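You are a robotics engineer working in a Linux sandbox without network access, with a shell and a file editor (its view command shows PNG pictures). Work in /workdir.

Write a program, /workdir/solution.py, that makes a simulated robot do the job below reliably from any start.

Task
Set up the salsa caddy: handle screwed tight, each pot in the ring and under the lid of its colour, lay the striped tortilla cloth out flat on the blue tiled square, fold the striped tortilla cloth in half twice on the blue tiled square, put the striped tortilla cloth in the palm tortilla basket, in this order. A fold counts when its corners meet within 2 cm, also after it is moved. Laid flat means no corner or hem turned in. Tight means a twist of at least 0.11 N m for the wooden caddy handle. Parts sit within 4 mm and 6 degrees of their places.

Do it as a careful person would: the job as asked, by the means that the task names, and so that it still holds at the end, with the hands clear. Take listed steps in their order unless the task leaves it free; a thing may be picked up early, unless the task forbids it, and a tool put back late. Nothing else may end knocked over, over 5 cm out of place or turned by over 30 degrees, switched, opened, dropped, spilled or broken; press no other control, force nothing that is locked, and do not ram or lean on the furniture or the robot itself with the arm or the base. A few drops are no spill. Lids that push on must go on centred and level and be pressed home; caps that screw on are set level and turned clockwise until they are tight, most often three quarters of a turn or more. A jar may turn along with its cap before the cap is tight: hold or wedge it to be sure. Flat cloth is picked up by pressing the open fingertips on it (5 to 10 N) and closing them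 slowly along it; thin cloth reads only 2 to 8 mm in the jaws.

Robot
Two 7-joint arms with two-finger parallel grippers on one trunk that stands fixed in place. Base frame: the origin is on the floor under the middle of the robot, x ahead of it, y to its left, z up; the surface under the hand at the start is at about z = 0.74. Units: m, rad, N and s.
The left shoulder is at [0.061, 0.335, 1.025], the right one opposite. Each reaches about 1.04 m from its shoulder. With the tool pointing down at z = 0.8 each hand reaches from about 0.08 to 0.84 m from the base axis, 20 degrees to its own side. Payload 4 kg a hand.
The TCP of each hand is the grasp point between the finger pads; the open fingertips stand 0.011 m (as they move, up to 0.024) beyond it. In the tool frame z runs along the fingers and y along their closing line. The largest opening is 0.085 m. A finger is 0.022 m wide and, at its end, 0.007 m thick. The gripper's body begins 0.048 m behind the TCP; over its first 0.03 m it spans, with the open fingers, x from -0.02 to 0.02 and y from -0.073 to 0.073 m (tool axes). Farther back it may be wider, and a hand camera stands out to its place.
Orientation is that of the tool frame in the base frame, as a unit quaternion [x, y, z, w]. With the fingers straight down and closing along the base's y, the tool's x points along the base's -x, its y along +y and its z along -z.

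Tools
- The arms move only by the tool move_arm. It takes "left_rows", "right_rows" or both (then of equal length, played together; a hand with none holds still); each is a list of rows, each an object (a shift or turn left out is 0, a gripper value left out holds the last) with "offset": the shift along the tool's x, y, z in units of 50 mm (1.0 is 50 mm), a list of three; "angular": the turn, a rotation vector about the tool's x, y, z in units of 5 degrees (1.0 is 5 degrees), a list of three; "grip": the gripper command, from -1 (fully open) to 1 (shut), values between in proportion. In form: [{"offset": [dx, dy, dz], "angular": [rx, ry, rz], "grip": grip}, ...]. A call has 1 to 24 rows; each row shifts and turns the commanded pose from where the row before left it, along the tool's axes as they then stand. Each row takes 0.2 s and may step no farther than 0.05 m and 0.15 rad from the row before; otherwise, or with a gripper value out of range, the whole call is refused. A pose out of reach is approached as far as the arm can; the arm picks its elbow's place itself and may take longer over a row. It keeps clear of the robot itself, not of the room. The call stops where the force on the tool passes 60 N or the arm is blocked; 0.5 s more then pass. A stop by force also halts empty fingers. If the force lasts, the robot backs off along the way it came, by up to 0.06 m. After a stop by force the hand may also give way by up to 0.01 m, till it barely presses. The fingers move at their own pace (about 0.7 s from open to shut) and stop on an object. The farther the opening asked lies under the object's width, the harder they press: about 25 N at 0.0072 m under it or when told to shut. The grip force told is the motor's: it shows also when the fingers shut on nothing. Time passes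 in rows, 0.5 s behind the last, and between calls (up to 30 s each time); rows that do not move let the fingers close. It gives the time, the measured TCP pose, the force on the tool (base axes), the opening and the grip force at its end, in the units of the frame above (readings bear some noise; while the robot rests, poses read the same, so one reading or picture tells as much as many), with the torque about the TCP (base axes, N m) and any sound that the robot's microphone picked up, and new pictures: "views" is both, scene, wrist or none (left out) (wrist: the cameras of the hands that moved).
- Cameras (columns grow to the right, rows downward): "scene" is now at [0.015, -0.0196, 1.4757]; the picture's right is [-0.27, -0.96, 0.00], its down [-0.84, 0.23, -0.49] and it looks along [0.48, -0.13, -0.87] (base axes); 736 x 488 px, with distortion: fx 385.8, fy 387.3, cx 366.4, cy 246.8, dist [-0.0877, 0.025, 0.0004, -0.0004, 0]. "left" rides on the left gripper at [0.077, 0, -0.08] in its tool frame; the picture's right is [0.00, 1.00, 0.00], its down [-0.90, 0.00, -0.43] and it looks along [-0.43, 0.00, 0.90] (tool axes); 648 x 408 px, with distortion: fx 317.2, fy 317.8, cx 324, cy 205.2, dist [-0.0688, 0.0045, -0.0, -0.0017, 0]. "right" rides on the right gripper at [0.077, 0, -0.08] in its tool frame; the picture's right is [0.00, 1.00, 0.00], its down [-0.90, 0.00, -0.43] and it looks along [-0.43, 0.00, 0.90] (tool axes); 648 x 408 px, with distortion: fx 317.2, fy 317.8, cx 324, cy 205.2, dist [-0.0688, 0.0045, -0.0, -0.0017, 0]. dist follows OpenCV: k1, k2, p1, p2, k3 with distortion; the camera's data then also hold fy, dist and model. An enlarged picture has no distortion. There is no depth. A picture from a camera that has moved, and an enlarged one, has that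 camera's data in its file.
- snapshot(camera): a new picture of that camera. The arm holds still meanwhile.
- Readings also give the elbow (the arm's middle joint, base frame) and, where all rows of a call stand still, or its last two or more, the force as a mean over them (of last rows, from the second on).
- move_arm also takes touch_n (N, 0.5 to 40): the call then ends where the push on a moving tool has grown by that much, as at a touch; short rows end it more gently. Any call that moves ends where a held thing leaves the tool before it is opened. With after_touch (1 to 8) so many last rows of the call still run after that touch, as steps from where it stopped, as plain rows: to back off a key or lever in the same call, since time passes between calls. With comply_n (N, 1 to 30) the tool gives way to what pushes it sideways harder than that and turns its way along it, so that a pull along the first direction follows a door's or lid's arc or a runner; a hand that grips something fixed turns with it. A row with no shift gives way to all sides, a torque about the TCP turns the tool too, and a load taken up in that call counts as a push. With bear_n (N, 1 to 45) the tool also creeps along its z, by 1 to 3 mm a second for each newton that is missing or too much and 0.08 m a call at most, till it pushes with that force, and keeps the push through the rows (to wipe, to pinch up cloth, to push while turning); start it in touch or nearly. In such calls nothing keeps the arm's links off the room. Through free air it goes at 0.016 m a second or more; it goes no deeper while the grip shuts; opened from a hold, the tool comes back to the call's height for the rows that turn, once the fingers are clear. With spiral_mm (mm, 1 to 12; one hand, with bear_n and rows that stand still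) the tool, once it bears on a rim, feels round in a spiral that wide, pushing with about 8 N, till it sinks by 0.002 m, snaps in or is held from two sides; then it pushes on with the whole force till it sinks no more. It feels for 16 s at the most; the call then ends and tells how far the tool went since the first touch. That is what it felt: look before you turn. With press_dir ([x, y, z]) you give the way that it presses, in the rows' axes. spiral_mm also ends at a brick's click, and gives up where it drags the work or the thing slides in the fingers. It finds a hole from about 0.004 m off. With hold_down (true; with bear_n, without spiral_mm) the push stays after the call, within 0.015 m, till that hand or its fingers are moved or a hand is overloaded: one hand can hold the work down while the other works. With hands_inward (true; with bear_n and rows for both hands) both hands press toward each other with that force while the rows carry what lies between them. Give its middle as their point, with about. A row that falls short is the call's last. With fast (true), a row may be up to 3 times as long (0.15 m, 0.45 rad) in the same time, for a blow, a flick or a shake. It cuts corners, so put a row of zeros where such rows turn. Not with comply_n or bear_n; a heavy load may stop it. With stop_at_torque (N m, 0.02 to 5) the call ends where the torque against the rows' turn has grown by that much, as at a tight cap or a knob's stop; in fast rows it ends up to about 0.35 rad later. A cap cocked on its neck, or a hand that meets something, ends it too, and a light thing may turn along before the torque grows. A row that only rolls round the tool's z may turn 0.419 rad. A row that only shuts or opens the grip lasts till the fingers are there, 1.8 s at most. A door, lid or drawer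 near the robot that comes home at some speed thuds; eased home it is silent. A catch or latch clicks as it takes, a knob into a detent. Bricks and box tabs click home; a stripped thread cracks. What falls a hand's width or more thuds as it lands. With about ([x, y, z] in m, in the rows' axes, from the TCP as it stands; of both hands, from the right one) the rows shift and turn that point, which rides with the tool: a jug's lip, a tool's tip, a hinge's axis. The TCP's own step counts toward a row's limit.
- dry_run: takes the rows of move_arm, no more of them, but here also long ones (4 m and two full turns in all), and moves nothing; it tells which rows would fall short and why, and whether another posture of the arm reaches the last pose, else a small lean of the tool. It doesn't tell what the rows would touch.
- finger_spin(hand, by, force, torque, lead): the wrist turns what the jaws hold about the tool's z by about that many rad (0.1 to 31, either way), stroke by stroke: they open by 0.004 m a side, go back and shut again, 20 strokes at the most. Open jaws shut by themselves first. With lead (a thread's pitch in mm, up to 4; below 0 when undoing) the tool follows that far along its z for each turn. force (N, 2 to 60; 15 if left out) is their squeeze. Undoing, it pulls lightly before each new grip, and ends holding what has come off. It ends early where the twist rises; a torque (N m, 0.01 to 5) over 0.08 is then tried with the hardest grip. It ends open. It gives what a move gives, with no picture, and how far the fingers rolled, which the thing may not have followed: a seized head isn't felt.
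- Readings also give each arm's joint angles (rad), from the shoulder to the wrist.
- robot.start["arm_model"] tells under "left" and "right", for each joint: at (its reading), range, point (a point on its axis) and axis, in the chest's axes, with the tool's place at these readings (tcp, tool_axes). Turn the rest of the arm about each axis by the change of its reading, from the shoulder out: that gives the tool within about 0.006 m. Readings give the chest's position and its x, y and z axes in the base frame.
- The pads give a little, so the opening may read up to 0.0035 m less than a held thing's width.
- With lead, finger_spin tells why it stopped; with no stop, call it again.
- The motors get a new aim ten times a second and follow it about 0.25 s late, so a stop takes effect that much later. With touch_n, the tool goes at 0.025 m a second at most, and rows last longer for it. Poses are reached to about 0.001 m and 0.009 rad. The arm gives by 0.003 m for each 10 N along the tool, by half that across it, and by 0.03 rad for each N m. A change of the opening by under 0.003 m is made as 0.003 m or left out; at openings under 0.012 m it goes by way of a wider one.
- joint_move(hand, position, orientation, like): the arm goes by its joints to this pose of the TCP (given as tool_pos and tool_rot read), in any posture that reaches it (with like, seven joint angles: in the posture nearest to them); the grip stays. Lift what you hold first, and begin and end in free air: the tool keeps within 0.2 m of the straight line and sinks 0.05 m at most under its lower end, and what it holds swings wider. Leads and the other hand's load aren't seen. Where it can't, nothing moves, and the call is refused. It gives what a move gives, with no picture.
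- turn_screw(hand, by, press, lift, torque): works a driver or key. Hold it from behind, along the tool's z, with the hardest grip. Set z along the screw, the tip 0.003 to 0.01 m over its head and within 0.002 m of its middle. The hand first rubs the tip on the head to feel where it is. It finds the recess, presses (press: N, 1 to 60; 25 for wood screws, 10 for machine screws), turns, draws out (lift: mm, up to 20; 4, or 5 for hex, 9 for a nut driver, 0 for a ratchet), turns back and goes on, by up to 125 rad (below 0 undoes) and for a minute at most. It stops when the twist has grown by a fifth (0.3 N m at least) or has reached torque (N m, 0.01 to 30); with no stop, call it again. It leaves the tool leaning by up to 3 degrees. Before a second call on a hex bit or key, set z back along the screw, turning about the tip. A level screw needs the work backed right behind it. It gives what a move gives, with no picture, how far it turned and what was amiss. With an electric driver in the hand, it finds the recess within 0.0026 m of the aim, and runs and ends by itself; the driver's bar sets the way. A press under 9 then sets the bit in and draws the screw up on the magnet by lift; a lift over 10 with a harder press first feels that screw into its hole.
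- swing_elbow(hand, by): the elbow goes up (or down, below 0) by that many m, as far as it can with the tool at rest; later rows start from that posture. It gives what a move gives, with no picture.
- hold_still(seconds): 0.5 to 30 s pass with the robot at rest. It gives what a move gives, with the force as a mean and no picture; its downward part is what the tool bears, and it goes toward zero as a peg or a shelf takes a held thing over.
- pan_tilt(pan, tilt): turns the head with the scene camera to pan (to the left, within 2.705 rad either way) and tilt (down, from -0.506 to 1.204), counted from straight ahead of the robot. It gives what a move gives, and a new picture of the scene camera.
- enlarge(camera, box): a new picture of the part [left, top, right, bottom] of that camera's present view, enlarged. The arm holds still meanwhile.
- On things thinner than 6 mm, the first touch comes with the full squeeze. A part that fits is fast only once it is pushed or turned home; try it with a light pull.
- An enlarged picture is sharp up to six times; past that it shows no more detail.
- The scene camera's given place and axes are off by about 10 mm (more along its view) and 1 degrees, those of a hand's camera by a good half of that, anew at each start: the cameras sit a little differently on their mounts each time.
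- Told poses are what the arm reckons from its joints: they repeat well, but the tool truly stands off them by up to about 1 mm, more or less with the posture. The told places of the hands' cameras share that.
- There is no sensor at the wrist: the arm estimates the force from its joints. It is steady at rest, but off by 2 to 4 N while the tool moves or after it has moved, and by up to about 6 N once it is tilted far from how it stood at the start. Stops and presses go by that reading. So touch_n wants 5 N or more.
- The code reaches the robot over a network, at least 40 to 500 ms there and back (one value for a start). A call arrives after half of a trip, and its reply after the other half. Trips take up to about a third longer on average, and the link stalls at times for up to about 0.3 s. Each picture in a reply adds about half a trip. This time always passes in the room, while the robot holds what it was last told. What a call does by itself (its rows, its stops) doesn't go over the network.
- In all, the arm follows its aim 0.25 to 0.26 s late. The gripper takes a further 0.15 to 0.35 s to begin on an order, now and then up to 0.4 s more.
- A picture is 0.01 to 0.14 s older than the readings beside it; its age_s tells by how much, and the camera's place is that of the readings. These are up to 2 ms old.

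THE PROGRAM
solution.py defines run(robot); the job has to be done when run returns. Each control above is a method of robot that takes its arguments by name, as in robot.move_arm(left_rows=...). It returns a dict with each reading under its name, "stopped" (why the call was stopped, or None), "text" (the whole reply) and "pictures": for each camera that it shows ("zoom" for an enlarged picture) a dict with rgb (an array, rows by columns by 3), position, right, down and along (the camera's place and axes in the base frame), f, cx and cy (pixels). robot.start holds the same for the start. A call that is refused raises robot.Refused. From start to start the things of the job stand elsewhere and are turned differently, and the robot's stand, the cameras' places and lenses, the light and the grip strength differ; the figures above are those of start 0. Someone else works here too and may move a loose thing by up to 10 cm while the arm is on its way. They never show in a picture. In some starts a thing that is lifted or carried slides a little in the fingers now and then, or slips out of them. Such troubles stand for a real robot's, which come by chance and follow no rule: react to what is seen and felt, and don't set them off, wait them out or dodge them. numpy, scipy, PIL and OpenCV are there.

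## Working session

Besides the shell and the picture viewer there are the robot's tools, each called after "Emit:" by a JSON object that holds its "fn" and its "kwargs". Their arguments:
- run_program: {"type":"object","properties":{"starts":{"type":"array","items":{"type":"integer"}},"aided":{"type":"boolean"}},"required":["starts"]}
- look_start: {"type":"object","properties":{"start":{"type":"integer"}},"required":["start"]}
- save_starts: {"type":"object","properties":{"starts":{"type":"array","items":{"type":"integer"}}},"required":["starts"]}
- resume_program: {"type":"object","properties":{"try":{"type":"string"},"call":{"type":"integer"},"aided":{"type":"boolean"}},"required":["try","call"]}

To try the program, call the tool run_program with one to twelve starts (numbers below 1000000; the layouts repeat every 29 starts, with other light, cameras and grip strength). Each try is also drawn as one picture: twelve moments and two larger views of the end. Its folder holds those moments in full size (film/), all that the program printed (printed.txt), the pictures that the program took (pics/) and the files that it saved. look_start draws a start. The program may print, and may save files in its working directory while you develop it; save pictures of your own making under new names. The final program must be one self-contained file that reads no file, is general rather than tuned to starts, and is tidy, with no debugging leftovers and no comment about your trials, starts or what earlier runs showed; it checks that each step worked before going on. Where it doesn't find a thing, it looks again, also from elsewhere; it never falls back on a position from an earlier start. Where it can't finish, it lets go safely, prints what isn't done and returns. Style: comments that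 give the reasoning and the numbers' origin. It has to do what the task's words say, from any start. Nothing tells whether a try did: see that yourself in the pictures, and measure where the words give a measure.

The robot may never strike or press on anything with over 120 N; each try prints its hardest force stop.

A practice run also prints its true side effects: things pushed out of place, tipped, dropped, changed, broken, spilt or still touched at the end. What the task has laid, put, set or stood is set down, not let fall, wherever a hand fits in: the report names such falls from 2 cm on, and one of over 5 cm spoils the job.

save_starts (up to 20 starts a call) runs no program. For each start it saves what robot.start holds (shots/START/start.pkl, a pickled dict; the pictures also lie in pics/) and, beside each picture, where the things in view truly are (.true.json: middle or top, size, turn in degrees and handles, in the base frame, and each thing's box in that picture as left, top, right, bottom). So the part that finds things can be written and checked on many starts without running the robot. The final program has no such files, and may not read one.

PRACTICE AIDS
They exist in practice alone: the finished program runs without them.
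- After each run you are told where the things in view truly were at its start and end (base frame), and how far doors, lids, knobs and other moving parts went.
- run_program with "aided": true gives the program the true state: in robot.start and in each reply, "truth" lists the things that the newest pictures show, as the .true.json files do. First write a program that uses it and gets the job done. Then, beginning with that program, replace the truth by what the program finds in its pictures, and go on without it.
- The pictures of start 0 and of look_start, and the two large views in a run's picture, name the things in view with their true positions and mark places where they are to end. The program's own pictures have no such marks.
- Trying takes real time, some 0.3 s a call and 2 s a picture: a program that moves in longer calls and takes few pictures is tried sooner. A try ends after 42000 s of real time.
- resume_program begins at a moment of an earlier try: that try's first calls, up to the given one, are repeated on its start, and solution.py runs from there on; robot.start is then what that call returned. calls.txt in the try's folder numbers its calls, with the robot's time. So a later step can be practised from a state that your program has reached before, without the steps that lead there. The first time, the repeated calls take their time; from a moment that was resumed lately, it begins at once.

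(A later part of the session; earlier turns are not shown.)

```bash
cd /workdir/dev; cat src/50_sheet.py; cat src/90_main.py; cat dbg.py full.py build.py
```

```text
# ---------------------------------------------------------------- seeing the cloth

CLOTH = 0.295               # side of the cloth, measured as it lies flat
BASKET = 0.21               # outer side of the basket, whose corners are rounded by 0.03
BASKET_HEIGHT = 0.04
INSET = 0.032               # from a corner along the hem to a pinch: 2 cm of cloth stay beside the fingers


def fabric(rgb):
    """Masks of what has the cloth's colours, and of its magenta stripes alone. Ratios of the
    colours are used, since shadows leave them much as they are."""
    red, green, blue = np.log(np.moveaxis(cv2.GaussianBlur(rgb, (0, 0), 0.8), -1, 0) + 0.02)
    warmth, pink = red - blue, (red + blue) / 2 - green     # warmth: tiles under -0.2, cloth 0.15, wood 0.58
    striped = (pink > 0.08) & (warmth > 0.12) & (blue > green - 0.05) & (blue - green > 0.6 * pink - 0.15)
    return striped | ((warmth > -0.06) & (warmth < 0.35) & (np.abs(pink) < 0.1)), striped & (pink > 0.35)


def fabric_on_weave(rgb):
    """The same in the basket, which tints the cloth; its weave has only a third as much blue as red."""
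    stripes = fabric(rgb)[1]
    return grown(stripes, 1) | (rgb[..., 2] > 0.5 * rgb[..., 0] + 0.02), stripes


def ramp(value, bad, good):
    """A mark that goes from 0 at `bad` to 1 at `good`."""
    return np.clip((value - bad) / (good - bad), 0, 1)


class Block:
    """Something that stands on the table: a box with rounded corners, or a cylinder.
    Of a hollow one only the wall is in the way."""

    def __init__(self, frame, width, radius, height, hollow=False):
        self.frame, self.radius, self.height, self.hollow = frame, radius, height, hollow
        self.straight = width / 2 - radius

    def outside(self, points):
        """How far points lie outside its outline; below 0 within."""
        past = np.abs(self.frame.local(points)) - self.straight
        return np.linalg.norm(np.maximum(past, 0), axis=-1) + np.minimum(past.max(axis=-1), 0) - self.radius

    def clearance(self, balls):
        """The least gap to any of the balls (x, y, z, radius)."""
        beside = np.abs(self.outside(balls)) if self.hollow else np.maximum(self.outside(balls), 0)
        return np.min(np.hypot(beside, np.maximum(balls[:, 2] - TABLE - self.height, 0)) - balls[:, 3])

    def silhouette(self, view, chart, height):
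        """1 where it covers a chart that is drawn at that height."""
        rim = self.frame.world(np.sign(OUTWARD) * self.straight + OUTWARD * self.radius)
        rays = np.concatenate([above(rim, 0.005), above(rim, self.height)]) - view.pos
        points = view.pos + rays * (TABLE + height - view.pos[2]) / rays[:, 2:]
        hull = cv2.convexHull(np.int32(chart.index(points)[:, ::-1] * 16))
        return cv2.fillConvexPoly(np.zeros(chart.xy.shape[:2], np.float32), hull, 1, shift=4)


def basket_at(frame):
    return Block(frame, BASKET, 0.03, BASKET_HEIGHT, hollow=True)


def find_basket(view, near):
    """The basket within 0.13 m of `near`: its opening, as a step up in yellow, is matched at every turn."""
    chart, small = (Chart(Frame(near), (-half, half), (-half, half), 0.002) for half in (0.289, 0.159))
    red, green, blue = np.log(np.moveaxis(cv2.GaussianBlur(view.draw(chart, BASKET_HEIGHT)[0], (0, 0), 1), -1, 0) + 0.01)
    yellow = np.clip(2 * green - red - blue, 0.12, 0.45)        # wood 0.1 to 0.25, the weave 0.3 and more
    found = []
    for yaw in np.radians(np.arange(-44, 46, 2)):
        basket = basket_at(Frame(near, yaw))
        # The outer walls count for neither side, since they take on the colour of what they face.
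        within, around = (area * (1 - cv2.GaussianBlur(area, (0, 0), 4)) for area in
                          (np.float32(basket.outside(small.xy) < -0.004), 1 - basket.silhouette(view, small, BASKET_HEIGHT)))
        _, best, _, place = cv2.minMaxLoc(cv2.matchTemplate(yellow, within / within.sum() - around / around.sum(), cv2.TM_CCORR))
        found.append((best, Frame(chart.point(place[::-1]) - small.origin, yaw)))
    contrast, frame = max(found, key=lambda entry: entry[0])
    note("basket", contrast, frame.centre, frame.yaw)
    return basket_at(frame) if contrast > 0.08 else None


def find_board(view, square):
    """The purple prep board right of the square, in a list that is empty if it is not seen."""
    chart = Chart(square, (-0.22, 0.1), (-0.5, -0.1), 0.002)
    rgb, seen = view.draw(chart, BOARD)
    red, green, blue = np.moveaxis(cv2.GaussianBlur(rgb, (0, 0), 1), -1, 0)
    purple = main_blob(opened(seen & (np.minimum(red, blue) > 1.07 * green), 6))
    return [Block(*bounding_box(chart.xy[purple]), 0, BOARD)] if purple.any() else []


def find_stripes(view, chart, height):
    """Points of the largest cluster of the cloth's stripes. Nothing else in the room is magenta,
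    whereas the floor beyond the table's edge has much the cloth's hue."""
    rgb, seen = view.draw(chart, height)
    stripes = opened(fabric(rgb)[1] & seen, 1)
    points = chart.xy[stripes & main_blob(grown(stripes, round(0.04 / chart.cell)), stripes)]
    return points if len(points) * chart.cell ** 2 > 3e-4 else None


class Tip:
    """A corner of the cloth's outline, with the directions of the two edges that leave it."""

    def __init__(self, sheet, index):
        self.index, self.point = index, sheet.along(index)
        self.edges = unit([sheet.along(index + 45 * way) - sheet.along(index + 6 * way) for way in (1, -1)])
        self.inward = unit(self.edges.sum(axis=0))
        self.angle = np.arccos(np.clip(self.edges[0] @ self.edges[1], -1, 1))
        # A true corner of the cloth is square, and has one stripe, which runs along one of its edges.
        # That stripe is 11 mm wide, and begins 18 mm from one hem and 30 mm from the opposite one.
        steps = np.arange(0.006, 0.056, 0.002)
        patch = self.point + steps[:, None, None] * self.edges[0] + steps[:, None] * self.edges[1]
        stripes = sheet.chart.read(sheet.stripes, patch)
        band = (steps > 0.013) & (steps < 0.047)
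        match = max(ndimage.maximum_filter1d(side[band], 5, axis=0).mean(axis=1).max() - 4 * side[~band].mean()
                    for side in (stripes, stripes.T))
        self.true = ramp(match, 0.4, 0.9) * ramp(abs(self.angle - np.pi / 2), 0.65, 0.25)


class Sheet:
    """The cloth as one view shows it on a chart. What the `hidden` blocks cover is left out,
    since the caddy's stone and its white pot have the cloth's hue."""

    def __init__(self, view, chart, hidden=(), height=0.003, masks=fabric):
        self.chart = chart
        rgb, seen = view.draw(chart, height)
        for block in hidden:
            seen &= block.silhouette(view, chart, height) == 0
        mask, stripes = masks(rgb)
        mask = main_blob(opened(closed(mask & seen, 1), round(0.004 / chart.cell)), stripes)
        self.mask = ndimage.binary_fill_holes(mask)
        self.stripes = stripes & self.mask
        if self.stripes.sum() * chart.cell ** 2 < 2e-4:
            raise Trouble("the cloth was not seen")
        self.open = self.mask.sum() * (chart.cell / CLOTH) ** 2     # the share of it that lies open
        self.centre = chart.xy[self.mask].mean(axis=0)
        self.depth = ndimage.distance_transform_edt(self.mask) * chart.cell
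        edge = ndimage.gaussian_filter1d(chart.point(outline(self.mask)), 1.5, axis=0, mode="wrap")
        length = np.concatenate([[0], np.cumsum(np.linalg.norm(np.diff(edge, axis=0), axis=1))])
        self.edge = np.stack([np.interp(np.arange(0, length[-1], 0.001), length, values) for values in edge.T], axis=1)

    def along(self, millimetres):
        """Points of the outline, which runs anticlockwise."""
        return self.edge[millimetres % len(self.edge)]

    def tips(self):
        ahead, behind = (np.roll(self.edge, shift, axis=0) - self.edge for shift in (-25, 25))
        angle = np.angle((behind @ [1, 1j]) / (ahead @ [1, 1j])) % (2 * np.pi)
        sharpest = (angle == ndimage.minimum_filter1d(angle, 45, mode="wrap")) & (angle < 2.65)
        return [Tip(self, index) for index in np.flatnonzero(sharpest)]

    def hem(self):
        """How much each point of the outline looks like a hem: stripes run along a hem or square
        to it, while a chance fold cuts them at any angle. Angles times four make the two alike."""
        down, across = np.gradient(cv2.GaussianBlur(np.float32(self.stripes), (0, 0), 1.5))
        slope = (down + 1j * across) * np.exp(1j * self.chart.frame.yaw) * (self.depth > 0.006)
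        grain, weight = (ndimage.gaussian_filter(layer, 0.015 / self.chart.cell)
                         for layer in (slope ** 4, np.abs(slope) ** 4))
        grain /= weight + 1e-7
        tangent = unit(np.roll(self.edge, -12, axis=0) - np.roll(self.edge, 12, axis=0)) @ [1, 1j]
        rows, cols = np.round(self.chart.index(self.edge)).astype(int).T
        return np.real(grain[rows, cols] / tangent ** 4)

    def corners(self):
        """Where straight lines fitted to four sides meet: far left, near left, near right, far right."""
        frame, size = bounding_box(self.edge, self.chart.frame.yaw)
        local = frame.local(self.edge)
        side = np.argmin(np.hstack([size / 2 - local, size / 2 + local]), axis=1)
        lines = []
        for number in range(4):
            dx, dy, x, y = cv2.fitLine(np.float32(self.edge[side == number] * 1000), cv2.DIST_L1, 0, 0.01, 0.001)[:, 0]
            lines.append(np.cross([x / 1000, y / 1000, 1], [dx, dy, 0]))
        meets = np.cross(lines, np.roll(lines, -1, axis=0))
        return meets[:, :2] / (meets[:, 2:] + 1e-9)

    @property
    def sides(self):
        """Lengths of the left, near, right and far side."""
        return np.linalg.norm(self.corners - np.roll(self.corners, -1, axis=0), axis=1)

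    def ends(self):
        """The points of the outline that lie nearest to the corners."""
        return self.edge[np.linalg.norm(self.corners[:, None] - self.edge, axis=-1).argmin(axis=1)]

    @property
    def blunt(self):
        """How far the outline stays short of each corner: 0.004 at a whole one, more at one turned in."""
        return np.linalg.norm(self.corners - self.ends, axis=1)

    def pinch_place(self, tip, along):
        """The place nearest to a tip at which jaws that close across `along` stand well within the
        outline. A hem that gets into the jaws is squeezed into a lasting curl."""
        near, inset = tip.point, INSET + 0.006 * (1 - tip.true)
        cells = self.chart.xy[self.mask & (np.linalg.norm(self.chart.xy - near, axis=-1) < 0.075)]
        margins = Frame((0, 0), heading(along)).world([(x, y) for x in (-0.011, 0.011) for y in (-0.03, 0.03)]
                                                      + [(-inset, 0), (inset, 0)])
        outside = (1 - self.chart.read(self.mask, cells[:, None] + margins)).sum(axis=1)
        return cells[np.argmin(np.linalg.norm(cells - near, axis=1) + 0.02 * outside)]

    def handholds(self):
        """Pairs of places to hang the cloth up by, each with a mark and the direction in which the
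        rest of the cloth lies. Best is a whole hem with its two corners. Hung by part of a hem, the
        cloth comes down with the next hem in the open, and two corners are neighbours two times in three."""
        for first, second in itertools.permutations(self.tips, 2):
            length = (second.index - first.index) % len(self.edge)
            chord = dist(first.point, second.point)
            if not 0.115 < chord < 1.1 * CLOTH:
                continue
            hem = ramp(np.roll(self.hem, -first.index)[12:length - 12].mean(), 0.0, 0.75)
            hem *= ramp(chord * 1000 / length, 0.8, 0.94)
            mark = hem * min(chord / CLOTH, 1) + 0.25 * (first.true + second.true)
            along = second.point - first.point
            if mark > 0.3:
                places = [self.pinch_place(tip, along) for tip in (first, second)]
                yield mark, places, toward(heading(along) + np.pi / 2) if hem > 0.3 else unit(self.centre - np.mean(places, axis=0))


# ---------------------------------------------------------------- the job

def find_workplace(rig):
    """Find the tiled square with the head, then use its stars to calibrate all three cameras."""
    for hand in HANDS:
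        rig.home(hand)
    for aim in ((0.5, 0.0), (0.5, 0.25), (0.5, -0.25), (0.8, 0.0)):
        square = find_square(rig.turn_head(np.array(aim)))
        if square:
            break
    else:
        raise Trouble("the blue tiled square was not seen")
    rig.turn_head(square.world((0, 0.05)))
    views = [rig.zoom(square.centre, 0.25)]
    for hand in HANDS:
        views += [rig.look_from(hand, square.world((x, y * SIDE[hand])), height, np.pi + turn * SIDE[hand])
                  for x, y, height, turn in ((0, 0.03, 0.4, 1.57), (0, 0.15, 0.36, 0), (0.04, 0, 0.3, 0),
                                             (0, -0.15, 0.36, 0), (0, 0, 0.4, -1.57))]
        rig.home(hand)
    square, rig.mounts = calibrate(views, square)
    return square


def persist(step, *arguments, tries=4):
    """Run a step, which looks anew each time, until it works."""
    for left in range(tries - 1, -1, -1):
        try:
            return step(*arguments)
        except Trouble as trouble:
            print(f"{step.__name__}: {trouble}")
            if not left:
                raise


def run(robot):
    rig = Rig(robot)
    undone = ["handle", *(f"{colour} {kind}" for kind in ("pot", "lid") for colour in COLOURS), "cloth"]
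    try:
        square = persist(find_workplace, rig)
        caddy = Caddy(rig, square)
        persist(caddy.mount_handle)
        undone.remove("handle")
        for colour, kind in itertools.product(persist(caddy.order), ("pot", "lid")):
            persist(caddy.place, kind, colour)
            undone.remove(f"{colour} {kind}")
        rig.home(caddy.hand)
        persist(ClothJob(rig, square, caddy.layout.stud).do)
        undone.remove("cloth")
    except Trouble:
        print("Not done:", ", ".join(undone))
    for hand in HANDS:
        rig.go(hand, opening=OPEN)
        rig.home(hand)
# ---- debug wrapper (development only)
import time as _time, pickle as _pickle, builtins as _b, traceback as _tb
np.set_printoptions(precision=4,suppress=True,linewidth=200)
TRUTH={}; REAL=5000
def log(*a):
    with open('out.txt','a') as f: _b.print(*a,file=f)
_call=Rig.call
_n=[0]; _t0=_time.time()
def _note(r,name,args):
    for x in r.get('truth') or []: TRUTH[x['name']]=x
    with open('log.pkl','ab') as f:
        _pickle.dump((_n[0],name,{k:v for k,v in r.items() if k!='pictures'}),f)
def _dcall(self,control,**k):
    if _time.time()-_t0>REAL: raise TimeoutError()
    try: r=_call(self,control,**k)
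    except Trouble as e:
        log('   REFUSED',control,e); raise
    _n[0]+=1
    _note(r,control,k)
    if 'left_tool_pos' in r and control not in('snapshot','enlarge'):
        hs=[h for h in HANDS if h+'_rows' in k or k.get('hand')==h]
        extra=[l for l in r['text'].split('\n') if not l.startswith(('left_','right_','chest','head','clock','truth','stopped','left joints allow','right joints allow'))]
        opts={a:b for a,b in k.items() if not a.endswith('_rows') and a not in('position','orientation','like')}
        log(f"  #{_n[0]} {control} t={r['clock']} real={_time.time()-_t0:.0f}",opts or '',*[f"{h[0]}[{len(k.get(h+'_rows',()))}] p={r[h+'_tool_pos']} F={r[h+'_ft_force']} Mz={r[h+'_moment'][2]} o={r[h+'_opening']} g={r[h+'_finger_force']} q7={r[h+'_joint angles'][6]} e={r[h+'_elbow']}" for h in hs],r['stopped'] or '',extra or '')
    else: log(f"  #{_n[0]} {control}",k.get('camera',''))
    return r
Rig.call=_dcall
_init=Rig.__init__
def _dinit(self,robot):
    _init(self,robot); _note(robot.start,'start',{})
Rig.__init__=_dinit
def keep(name,obj): _pickle.dump(obj,open(name+'.pkl','wb'))
NAME={'red pot':'red salsa pot','green pot':'green salsa pot','white pot':'white cream pot','red lid':'red pot lid','green lid':'green pot lid','white lid':'white pot lid','brown handle':'wooden caddy handle'}
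HALF={'pot':.021,'lid':.015,'handle':.062}
def perr(p):
    t=TRUTH.get(NAME.get(str(p)))
    s=f"{p} s{p.support:.2f} t{np.degrees(p.tilt):.0f}"
    return s+(f"/{t['tilt']} e{((p.at(HALF[p.kind])-t['centre'])*1e3).round(1)}" if t else f" {p.foot}")
def note(tag,*a):
    log('NOTE',tag,*[perr(x) if isinstance(x,Part) and tag!='seat' else (round(float(x),4) if isinstance(x,(float,np.floating)) else x) for x in a])
def print(*a): log('PRINT',*a)
_lay=Layout.__init__
def _dlay(self,*a):
    _lay(self,*a); t=TRUTH.get('stone caddy base')
    log('NOTE layout stud',((self.stud-t['centre'])[:2]*1e3).round(1) if t else self.stud,' | '.join(perr(t) if t.kind!='ring' else '%.2f'%t.support for t in self.tops.values()),'H %.2f'%self.handle.support,'loose',*['%s%s%.2f'%(p.colour[0],p.kind[0],p.support) for p in self.loose.values()])
Layout.__init__=_dlay
ROUNDS=13; _k=[0]; PEEK=False
def own(): return np.array(TRUTH['striped tortilla cloth']['own_corners'])
def keep_look(view):
    _k[0]+=1; keep('look%02d'%_k[0],('' if view.camera=='scene' else '*',view.picture,TRUTH.get('striped tortilla cloth')))
def note_sheet(job,s):
    t=TRUTH.get('striped tortilla cloth')
    log('NOTE look',_k[0],'open %.2f sides %s blunt %s'%(s.open,(s.sides*1e3).round(),(s.blunt*1e3).round()) if s else None,*((t['lies_open'],(np.c_[job.square.local(own()),own()[:,2]-TABLE]*1000).round().astype(int).tolist()) if t else ()))
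def peek(rig):
    if PEEK:
        rig.snap('left'); log('PEEK',((own()-TRUTH['blue tiled square'].get('top',TRUTH['blue tiled square'].get('centre')))*1000).round().astype(int).tolist())
_run=run; _fw=find_workplace
def find_workplace(rig):
    sq=_fw(rig); keep('cal',(sq.centre,sq.yaw,rig.mounts,TRUTH)); return sq
_cj=ClothJob.__init__
def _dcj(self,*a):
    log('NOTE act CADDY@%d'%self_clock(a[0]))
    for n in ['stone caddy base',*NAME.values()]:
        if n in TRUTH: log('CEND',n,TRUTH[n]['centre'],TRUTH[n]['tilt'],TRUTH[n]['foot_top_z'])
    _cj(self,*a)
def self_clock(rig): return rig.state['clock']
ClothJob.__init__=_dcj
class Enough(Exception): pass
_lk=ClothJob.look; LIMIT=22
def _dlk(self):
    if _k[0]>=LIMIT: raise Enough()
    return _lk(self)
ClothJob.look=_dlk; ROUNDS=30
def run(robot):
    try: _run(robot); log('NOTE DONE')
    except Exception: log(_tb.format_exc())
    if TRUTH: o=own(); log('NOTE act END %.0f'%(1e3*np.linalg.norm(o[:,None]-o,axis=2).max()))
import glob,sys
def source(extra=()):
    return ''.join(open(f).read() for f in sorted(glob.glob('/workdir/dev/src/*.py'))).rstrip('\n')+'\n'+''.join('\n'+open(f).read() for f in extra)
if __name__=='__main__':
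    open('/workdir/dev/sol.py','w').write(source())
    open('/workdir/solution.py','w').write(source(sys.argv[1:]))
    compile(open('/workdir/solution.py').read(),'solution.py','exec')
```

```bash
cd /workdir/dev; cat src/20_motion.py; cat ed.py seq.py folds.py v2.py var.py z7.py z8.py res.py
```

```text
# ---------------------------------------------------------------- arms

OPEN = 0.085                # largest opening of a gripper
ROW_TIME = 0.2
CAMERA_AT = np.array([0.077, 0.0, -0.08])       # a hand's camera, in its tool frame
SHOULDER = {hand: np.array([0.06, 0.33 * SIDE[hand], 1.025]) for hand in HANDS}
WRIST_BACK = 0.31           # from the TCP back to the wrist's bend (arm_model)
WRIST_RANGE = (0.26, 0.725)     # from the shoulder: the elbow's ends give 0.243 and 0.735


def pointing_down(yaw, lean=(0, 0, 0)):
    """Tool orientation with the fingers down and closing across the direction `yaw`. The camera
    stands on the side opposite to `yaw` and looks that way. `lean` is a further rotation vector."""
    return turned(lean) @ turned(yaw * UP) @ np.diag([-1.0, 1.0, -1.0])


def fingertips(opening):
    """How far the fingertips stand beyond the TCP: they swing on 57 mm links, from 0.024 m shut
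    to 0.011 m open."""
    return 0.024 - 0.057 + np.sqrt(0.057 ** 2 - ((opening - 0.012) / 2) ** 2)


def yaw_and_lean(rot):
    lean = swing(-UP, rot[:, 2])
    return heading(-(turned(-lean) @ rot)[:, 0]), lean


def wrist_turn(hand, pos, yaw):
    """About how far from the middle of its range (+-3.05) the last joint stands at this yaw."""
    return wrap(yaw - np.pi - heading(np.asarray(pos)[:2] - SHOULDER[hand][:2]))


def within_reach(hand, place, rot, carried=(0, 0, 0), level_jaws=False):
    """The pose that has the tool's point `carried` at `place`, leaning from `rot` only as far as
    the arm's reach demands. With level_jaws it leans about the closing line, so that both
    fingertips stay at one height."""
    axis = rot[:, 1] if level_jaws else unit(np.cross(place - SHOULDER[hand], UP))
    angles = np.arange(-90, 91) * 0.01
    rots = turned(angles[:, None] * axis) @ rot
    reach = np.linalg.norm(place - rots @ np.add(carried, (0, 0, WRIST_BACK)) - SHOULDER[hand], axis=1)
    best = rots[np.argmin(1000 * np.abs(reach - np.clip(reach, *WRIST_RANGE)) + np.abs(angles))]
    return place - best @ carried, best


def reaching(hand, pos, yaw, lean=(0, 0, 0)):
    return within_reach(hand, pos, pointing_down(yaw, lean))


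def looking(hand, eye, yaw=np.pi, lean=(0, 0, 0)):
    """The pose that puts the hand's camera at `eye`. Tipped by 0.25 rad, the part of its picture
    that the fingers leave free is centred on what lies straight below; `lean` turns it from there."""
    return within_reach(hand, eye, pointing_down(yaw, lean) @ turned([0, 0.25, 0]), CAMERA_AT)


class Leg:
    """One straight stretch of a move. poses: {hand: (position, orientation) or None to stay};
    opening: of those hands' jaws, set at once, or (from, to) to go there evenly."""

    def __init__(self, poses, speed=0.22, opening=None, rows=1):
        self.poses, self.speed, self.opening, self.rows = poses, speed, opening, rows


class Rig:
    """The robot's controls, in terms of poses in the base frame."""

    def __init__(self, robot):
        self.robot, self.state = robot, robot.start
        self.mounts = {camera: np.zeros(6) for camera in ("scene",) + HANDS}
        self.head = robot.start["pictures"].get("scene")

    def call(self, control, **arguments):
        try:
            reply = getattr(self.robot, control)(**arguments)
        except self.robot.Refused as refusal:
            raise Trouble(f"{control} was refused: {refusal}") from None
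        if "left_tool_pos" in reply:
            self.state = reply
        return reply

    def pos(self, hand):
        return np.array(self.state[f"{hand}_tool_pos"])

    def rot(self, hand):
        return Rotation.from_quat(self.state[f"{hand}_tool_rot"]).as_matrix()

    def opening(self, hand):
        return self.state[f"{hand}_opening"]

    def force(self, hand):
        return np.array(self.state.get(f"{hand}_mean force", self.state[f"{hand}_ft_force"]))

    def shifted(self, hand, shift):
        return self.pos(hand) + shift, self.rot(hand)

    def raised(self, hand, height):
        """The present pose, moved up to `height` over the table if it is lower."""
        return self.shifted(hand, UP * max(0.0, TABLE + height - self.pos(hand)[2]))

    def rows(self, legs):
        """The rows of move_arm for these legs. Position, yaw and lean change evenly, and the yaw
        goes the way round that stays within the last joint's range."""
        hands = [hand for hand in HANDS if any(hand in leg.poses for leg in legs)]
        rows, now = {hand: [] for hand in hands}, {}
        for hand in hands:
            pos, (yaw, lean) = self.pos(hand), yaw_and_lean(self.rot(hand))
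            by_joint = np.pi + heading(pos - SHOULDER[hand]) - SIDE[hand] * self.state[f"{hand}_joint angles"][6]
            now[hand] = np.concatenate([pos, [by_joint + wrap(yaw - by_joint)], lean])
        for leg in legs:
            goal, count = dict(now), leg.rows
            for hand, pose in leg.poses.items():
                if pose is None:
                    continue
                yaw, lean = yaw_and_lean(pose[1])
                middle = np.pi + heading(pose[0] - SHOULDER[hand])
                yaw = now[hand][3] + wrap(yaw - now[hand][3])
                if abs(yaw - middle) > np.pi and abs(yaw - now[hand][3]) > 0.3:
                    yaw = middle + wrap(yaw - middle)
                goal[hand] = np.concatenate([pose[0], [yaw], lean])
                change = goal[hand] - now[hand]
                # The wrist keeps to the speed too: a quick lean swings the elbow, and the tool strays.
                way = max(np.linalg.norm(change[:3]), WRIST_BACK * np.linalg.norm(change[4:]))
                count = max(count, way / (leg.speed * ROW_TIME), np.linalg.norm(change[3:]) / 0.13)     # 0.15 rad is allowed
            count = int(np.ceil(count))
            for hand in hands:
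                steps = np.linspace(now[hand], goal[hand], count + 1)
                for number, (a, b) in enumerate(zip(steps, steps[1:]), 1):
                    rot = pointing_down(a[3], a[4:])
                    row = {"offset": (rot.T @ (b[:3] - a[:3]) / 0.05).tolist(),
                           "angular": (rotvec_of(rot.T @ pointing_down(b[3], b[4:])) / np.radians(5)).tolist()}
                    if leg.opening is not None and hand in leg.poses:
                        first, last = np.broadcast_to(leg.opening, 2)
                        width = first + (last - first) * number / count
                        row["grip"] = float(np.clip(1 - 2 * width / OPEN, -1, 1))
                    rows[hand].append(row)
            now = goal
        return rows

    def move(self, *legs, **options):
        """Run the legs. Returns whether a stop that was asked for (touch_n, stop_at_torque)
        ended them; any other stop, or a pose out of reach, raises Trouble."""
        rows = self.rows(legs)
        for first in range(0, len(next(iter(rows.values()))), 24):
            reply = self.call("move_arm", **{f"{hand}_rows": part[first:first + 24] for hand, part in rows.items()},
                              **options)
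            if reply["stopped"] and "asked" in reply["stopped"]:
                return True
            if reply["stopped"]:
                raise (Slipped if "left the tool" in reply["stopped"] else Trouble)(reply["stopped"])
            if "out of reach" in reply["text"]:
                raise FellShort("a pose was out of reach")
        return False

    def go(self, hand, pose=None, speed=0.22, opening=None, rows=1, **options):
        return self.move(Leg({hand: pose}, speed, opening, rows), **options)

    def home(self, hand):
        """High up beside the work, the elbow straight up, the last joint in mid-range."""
        if self.pos(hand)[2] < TABLE + 0.22:
            self.go(hand, reaching(hand, above(self.pos(hand), 0.24), *yaw_and_lean(self.rot(hand))))
        self.call("joint_move", hand=hand, position=[0.46, 0.40 * SIDE[hand], TABLE + 0.31],
                  orientation=Rotation.from_matrix(pointing_down(np.pi)).as_quat().tolist(),
                  like=[-0.17, 0.27, 0.0, 1.55, 0.0, 1.3, 0.17])

    def unwind(self, hand):
        """Work close to the shoulder winds the first joints up toward their ends; undo that."""
        angles = self.state[f"{hand}_joint angles"]
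        if abs(angles[0]) > 1.5 or abs(angles[2]) > 0.7:
            self.home(hand)

    def snap(self, camera):
        return View(self.call("snapshot", camera=camera)["pictures"][camera], camera, self.mounts[camera])

    def look_from(self, hand, xy, height, yaw=np.pi, lean=(0, 0, 0)):
        """The view of a hand's camera from this place, or from as near to it as the arm gets."""
        with contextlib.suppress(FellShort):
            self.go(hand, looking(hand, above(xy, height), yaw, lean), opening=OPEN)
        return self.snap(hand)

    def turn_head(self, xy):
        """Aim the scene camera, which stands 0.74 m over the table, at a point on it."""
        tilt = min(np.arctan2(0.74, np.hypot(*xy[:2])), 1.2)
        self.head = self.call("pan_tilt", pan=heading(xy), tilt=float(tilt))["pictures"]["scene"]
        return View(self.head, "scene", self.mounts["scene"])

    def zoom(self, xy, radius):
        """The scene camera's enlarged view of the table within `radius` of xy."""
        ring = above(xy[:2] + radius * toward(np.arange(8) * np.pi / 4).T, 0.02)
        pixels = View(self.head, "scene", self.mounts["scene"]).project(ring)
        size = np.array(self.head["rgb"].shape[1::-1])
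        low, high = np.clip(pixels.min(axis=0), 0, size - 60), np.clip(pixels.max(axis=0), 60, size)
        box = [int(value) for value in (*low, *high)]
        return View(self.call("enlarge", camera="scene", box=box)["pictures"]["zoom"], "scene", self.mounts["scene"])


def sub(f,a,b,n=1):
    p='/workdir/dev/'+(f if '/' in f or not f[0].isdigit() else 'src/'+f); s=open(p).read()
    assert s.count(a)>=1,('missing',f,a[:60])
    assert n!=1 or s.count(a)==1,('many',f,a[:60])
    open(p,'w').write(s.replace(a,b))
def between(f,a,b,new):
    p='/workdir/dev/'+(f if '/' in f or not f[0].isdigit() else 'src/'+f); s=open(p).read()
    i=s.index(a); j=s.index(b,i+1) if b else len(s)
    open(p,'w').write(s[:i]+new+s[j:])
import sys,glob,re
for r in sys.argv[1:]:
  for run in sorted(glob.glob('/workdir/runs/'+r),key=lambda p:(p.split('_start')[0],int(p.split('start')[-1]))):
    o=[]
    for l in open(run+'/out.txt'):
        w=l.split()
        if l.startswith('NOTE look'): o.append('\n   ' [:0]+'| %s:%s'%(w[2],w[4] if w[3]=='open' else '-'))
        elif l.startswith('NOTE hold'): o.append('H%.1f%s'%(float(w[2]),'+' if float(w[-2])>0 else '-'))
        elif l.startswith('NOTE stretched'): o.append('s%s%d'%(w[2][0],float(w[3])*1e3))
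        elif l.startswith('NOTE trail'): o.append('T')
        elif l.startswith('NOTE smooth'): o.append('S')
        elif l.startswith('NOTE act'): o.append(' '.join(w[2:]))
        elif l.startswith('NOTE DONE'): o.append('DONE')
        elif l.startswith('PRINT') or re.match(r'^\w*\.?\w*(Error|Trouble|Slipped)',l) or l.startswith(('Trouble','Slipped')): o.append('['+l.strip().replace('PRINT ','').replace('flatten: ','')[:60]+']')
    print(run.split('/')[-1],' '.join(o))
"""corners by layer: a far left, b far right, c near right, d near left of the flat cloth"""
import sys,glob,re,numpy as np
f=lambda v:'(%3d,%3d)'%tuple(np.round(v[:2]))
for r in sys.argv[1:]:
  for run in sorted(glob.glob('/workdir/runs/'+r)):
    prev=None;pin=[];line='';order=None
    for l in open(run+'/out.txt'):
        if l.startswith('NOTE lifted'): pin=[round(x*1e3,1) for x in eval(re.search(r'\[.*?\]',l).group(0))]
        if l.startswith('NOTE look'):
            m=re.search(r'([\d.]+) (\[\[.*\]\])',l)
            if not m: continue
            o,c=float(m.group(1)),np.array(eval(m.group(2)))
            st=0 if o>.93 else 1 if .44<o<.58 and prev==0 else 2 if .2<o<.36 and prev==1 else 3 if prev==2 and c[:,1].mean()>200 else None
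            if st==0:
                if line: print(line); line=''
                order=[np.argmax(c[:,:2]@d) for d in ((1,1),(1,-1),(-1,-1),(-1,1))]; flat=c[order]
            elif st:
                c=c[order]; D=np.linalg.norm(c[:,None]-c,axis=2)
                if st==1: line=run.split('/')[-1].replace('_start',':').ljust(8)+'z%2d F1 %2d a-b%s d-c%s'%(flat[:,2].max(),max(D[0,1],D[2,3]),f(c[0]-c[1]),f(c[3]-c[2]))
                else: line+=' | %s %3d a-b%s d-c%s ab-cd%s'%('F2' if st==2 else 'B',D.max(),f(c[0]-c[1]),f(c[3]-c[2]),f((c[0]+c[1]-c[2]-c[3])/2))+(' %s'%pin if st==2 else '')
            prev=st
    if line: print(line)
import os
ORDER=[]
def st(rig,sq,tag,cam='left'):
    if cam: rig.snap(cam)
    c=np.c_[sq.local(own()),own()[:,2]-TABLE]*1000
    c=c[ORDER]; hand=np.r_[sq.local(rig.pos('left')+.024*rig.rot('left')[:,2]),0]*1e3
    log('ST',tag,'gap %.0f'%np.linalg.norm(c[:,None]-c,axis=2).max(),(c-(hand if cam else 0)).round().astype(int).tolist(),[round(rig.opening(h)*1e3,1) for h in HANDS])
def fold2(c,s,W,F,il,ir,path,rel=.022):
    rig,sq=c.rig,c.square
    left, right = s.corners[[0, 1]].mean(axis=0), s.corners[[2, 3]].mean(axis=0); across = unit(right - left)
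    start=station(left+il*across,right-ir*across); route=stations(c.spot,start[3],path)
    pair=Pair(rig,c.blocks,[start,route[0]]); pair.come_down(W)
    pair.pinch(start,F); st(rig,sq,'pinch')
    pair.lift(route[0][4],route[0]); st(rig,sq,'hang')
    pair.glide(route[1:-1],.1); st(rig,sq,'down')
    pair.glide(route[-1:],.1); st(rig,sq,'drag')
    pair.let_go(rel)
LAYB=[(-0.205,0.175),(-0.2,0.14),(-0.12,0.105),(-0.035,0.03,.3),(0.05,0.012,.45)]
def run(robot):
    rig,sq=resumed(robot)
    try:
        c=ClothJob(rig,sq,np.array(TRUTH['stone caddy base']['centre'][:2]))
        ORDER[:]={559:[0,1,2,3],585:[0,1,2,3],603:[2,3,0,1],689:[0,1,2,3]}[round(TRUTH['stone caddy base']['centre'][0]*1e3)]
        s=c.look(); c.look_at_basket()
        v=VARS[os.urandom(1)[0]%len(VARS)]; log('ST VAR',v[:4])
        fold2(c,s,*v); s=c.look(); note_sheet(c,s); st(rig,sq,'laid',None)
        if AWAY: c.put_away(s); c.look(); log('ST in',c.lies_in_basket()); st(rig,sq,'basket',None)
    except Exception: log(_tb.format_exc())
    log('ST real %.0f'%(_time.time()-_t0))
AWAY=1; VARS=[(.04,16,.04,.016,LAYB)]
def run(robot):
    rig=Rig(robot)
    try:
        sq=persist(find_workplace,rig); keep('cal',(sq.centre,sq.yaw,rig.mounts,TRUTH))
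        c=ClothJob(rig,sq,np.array(TRUTH['stone caddy base']['centre'][:2]))
        c.do(); log('NOTE DONE')
    except Exception: log(_tb.format_exc())
    o=own(); log('END',TRUTH['striped tortilla cloth'],np.linalg.norm(o[:,None]-o,axis=2).max())
PEEK=True; REAL=2700; ROUNDS=16
"""res.py RUN...: resumed.py holds these tries' calibrations, chosen by the head's place"""
import sys,pickle,numpy as np
C=[]
for r in sys.argv[1:]:
    c,y,m,T=pickle.load(open(f'/workdir/runs/{r}/cal.pkl','rb'))
    import glob
    f=pickle.load(open(sorted(glob.glob(f'/workdir/runs/{r}/look*.pkl'))[0],'rb'))[1]
    C.append((list(map(float,c)),float(y),{k:list(map(float,v)) for k,v in m.items()},T['stone caddy base']['centre'][:2]))
open('resumed.py','w').write('CALS=%r\n'%C+'''def resumed(robot):
    rig=Rig(robot); rig.head=rig.call('snapshot',camera='scene')['pictures']['scene']
    c,y,m,b=min(CALS,key=lambda e:dist(e[3],TRUTH['stone caddy base']['centre']))
    square=Frame(c,y); rig.mounts={k:np.array(v) for k,v in m.items()}
    keep('cal',(square.centre,square.yaw,rig.mounts,TRUTH))
    return rig,square
''')
```

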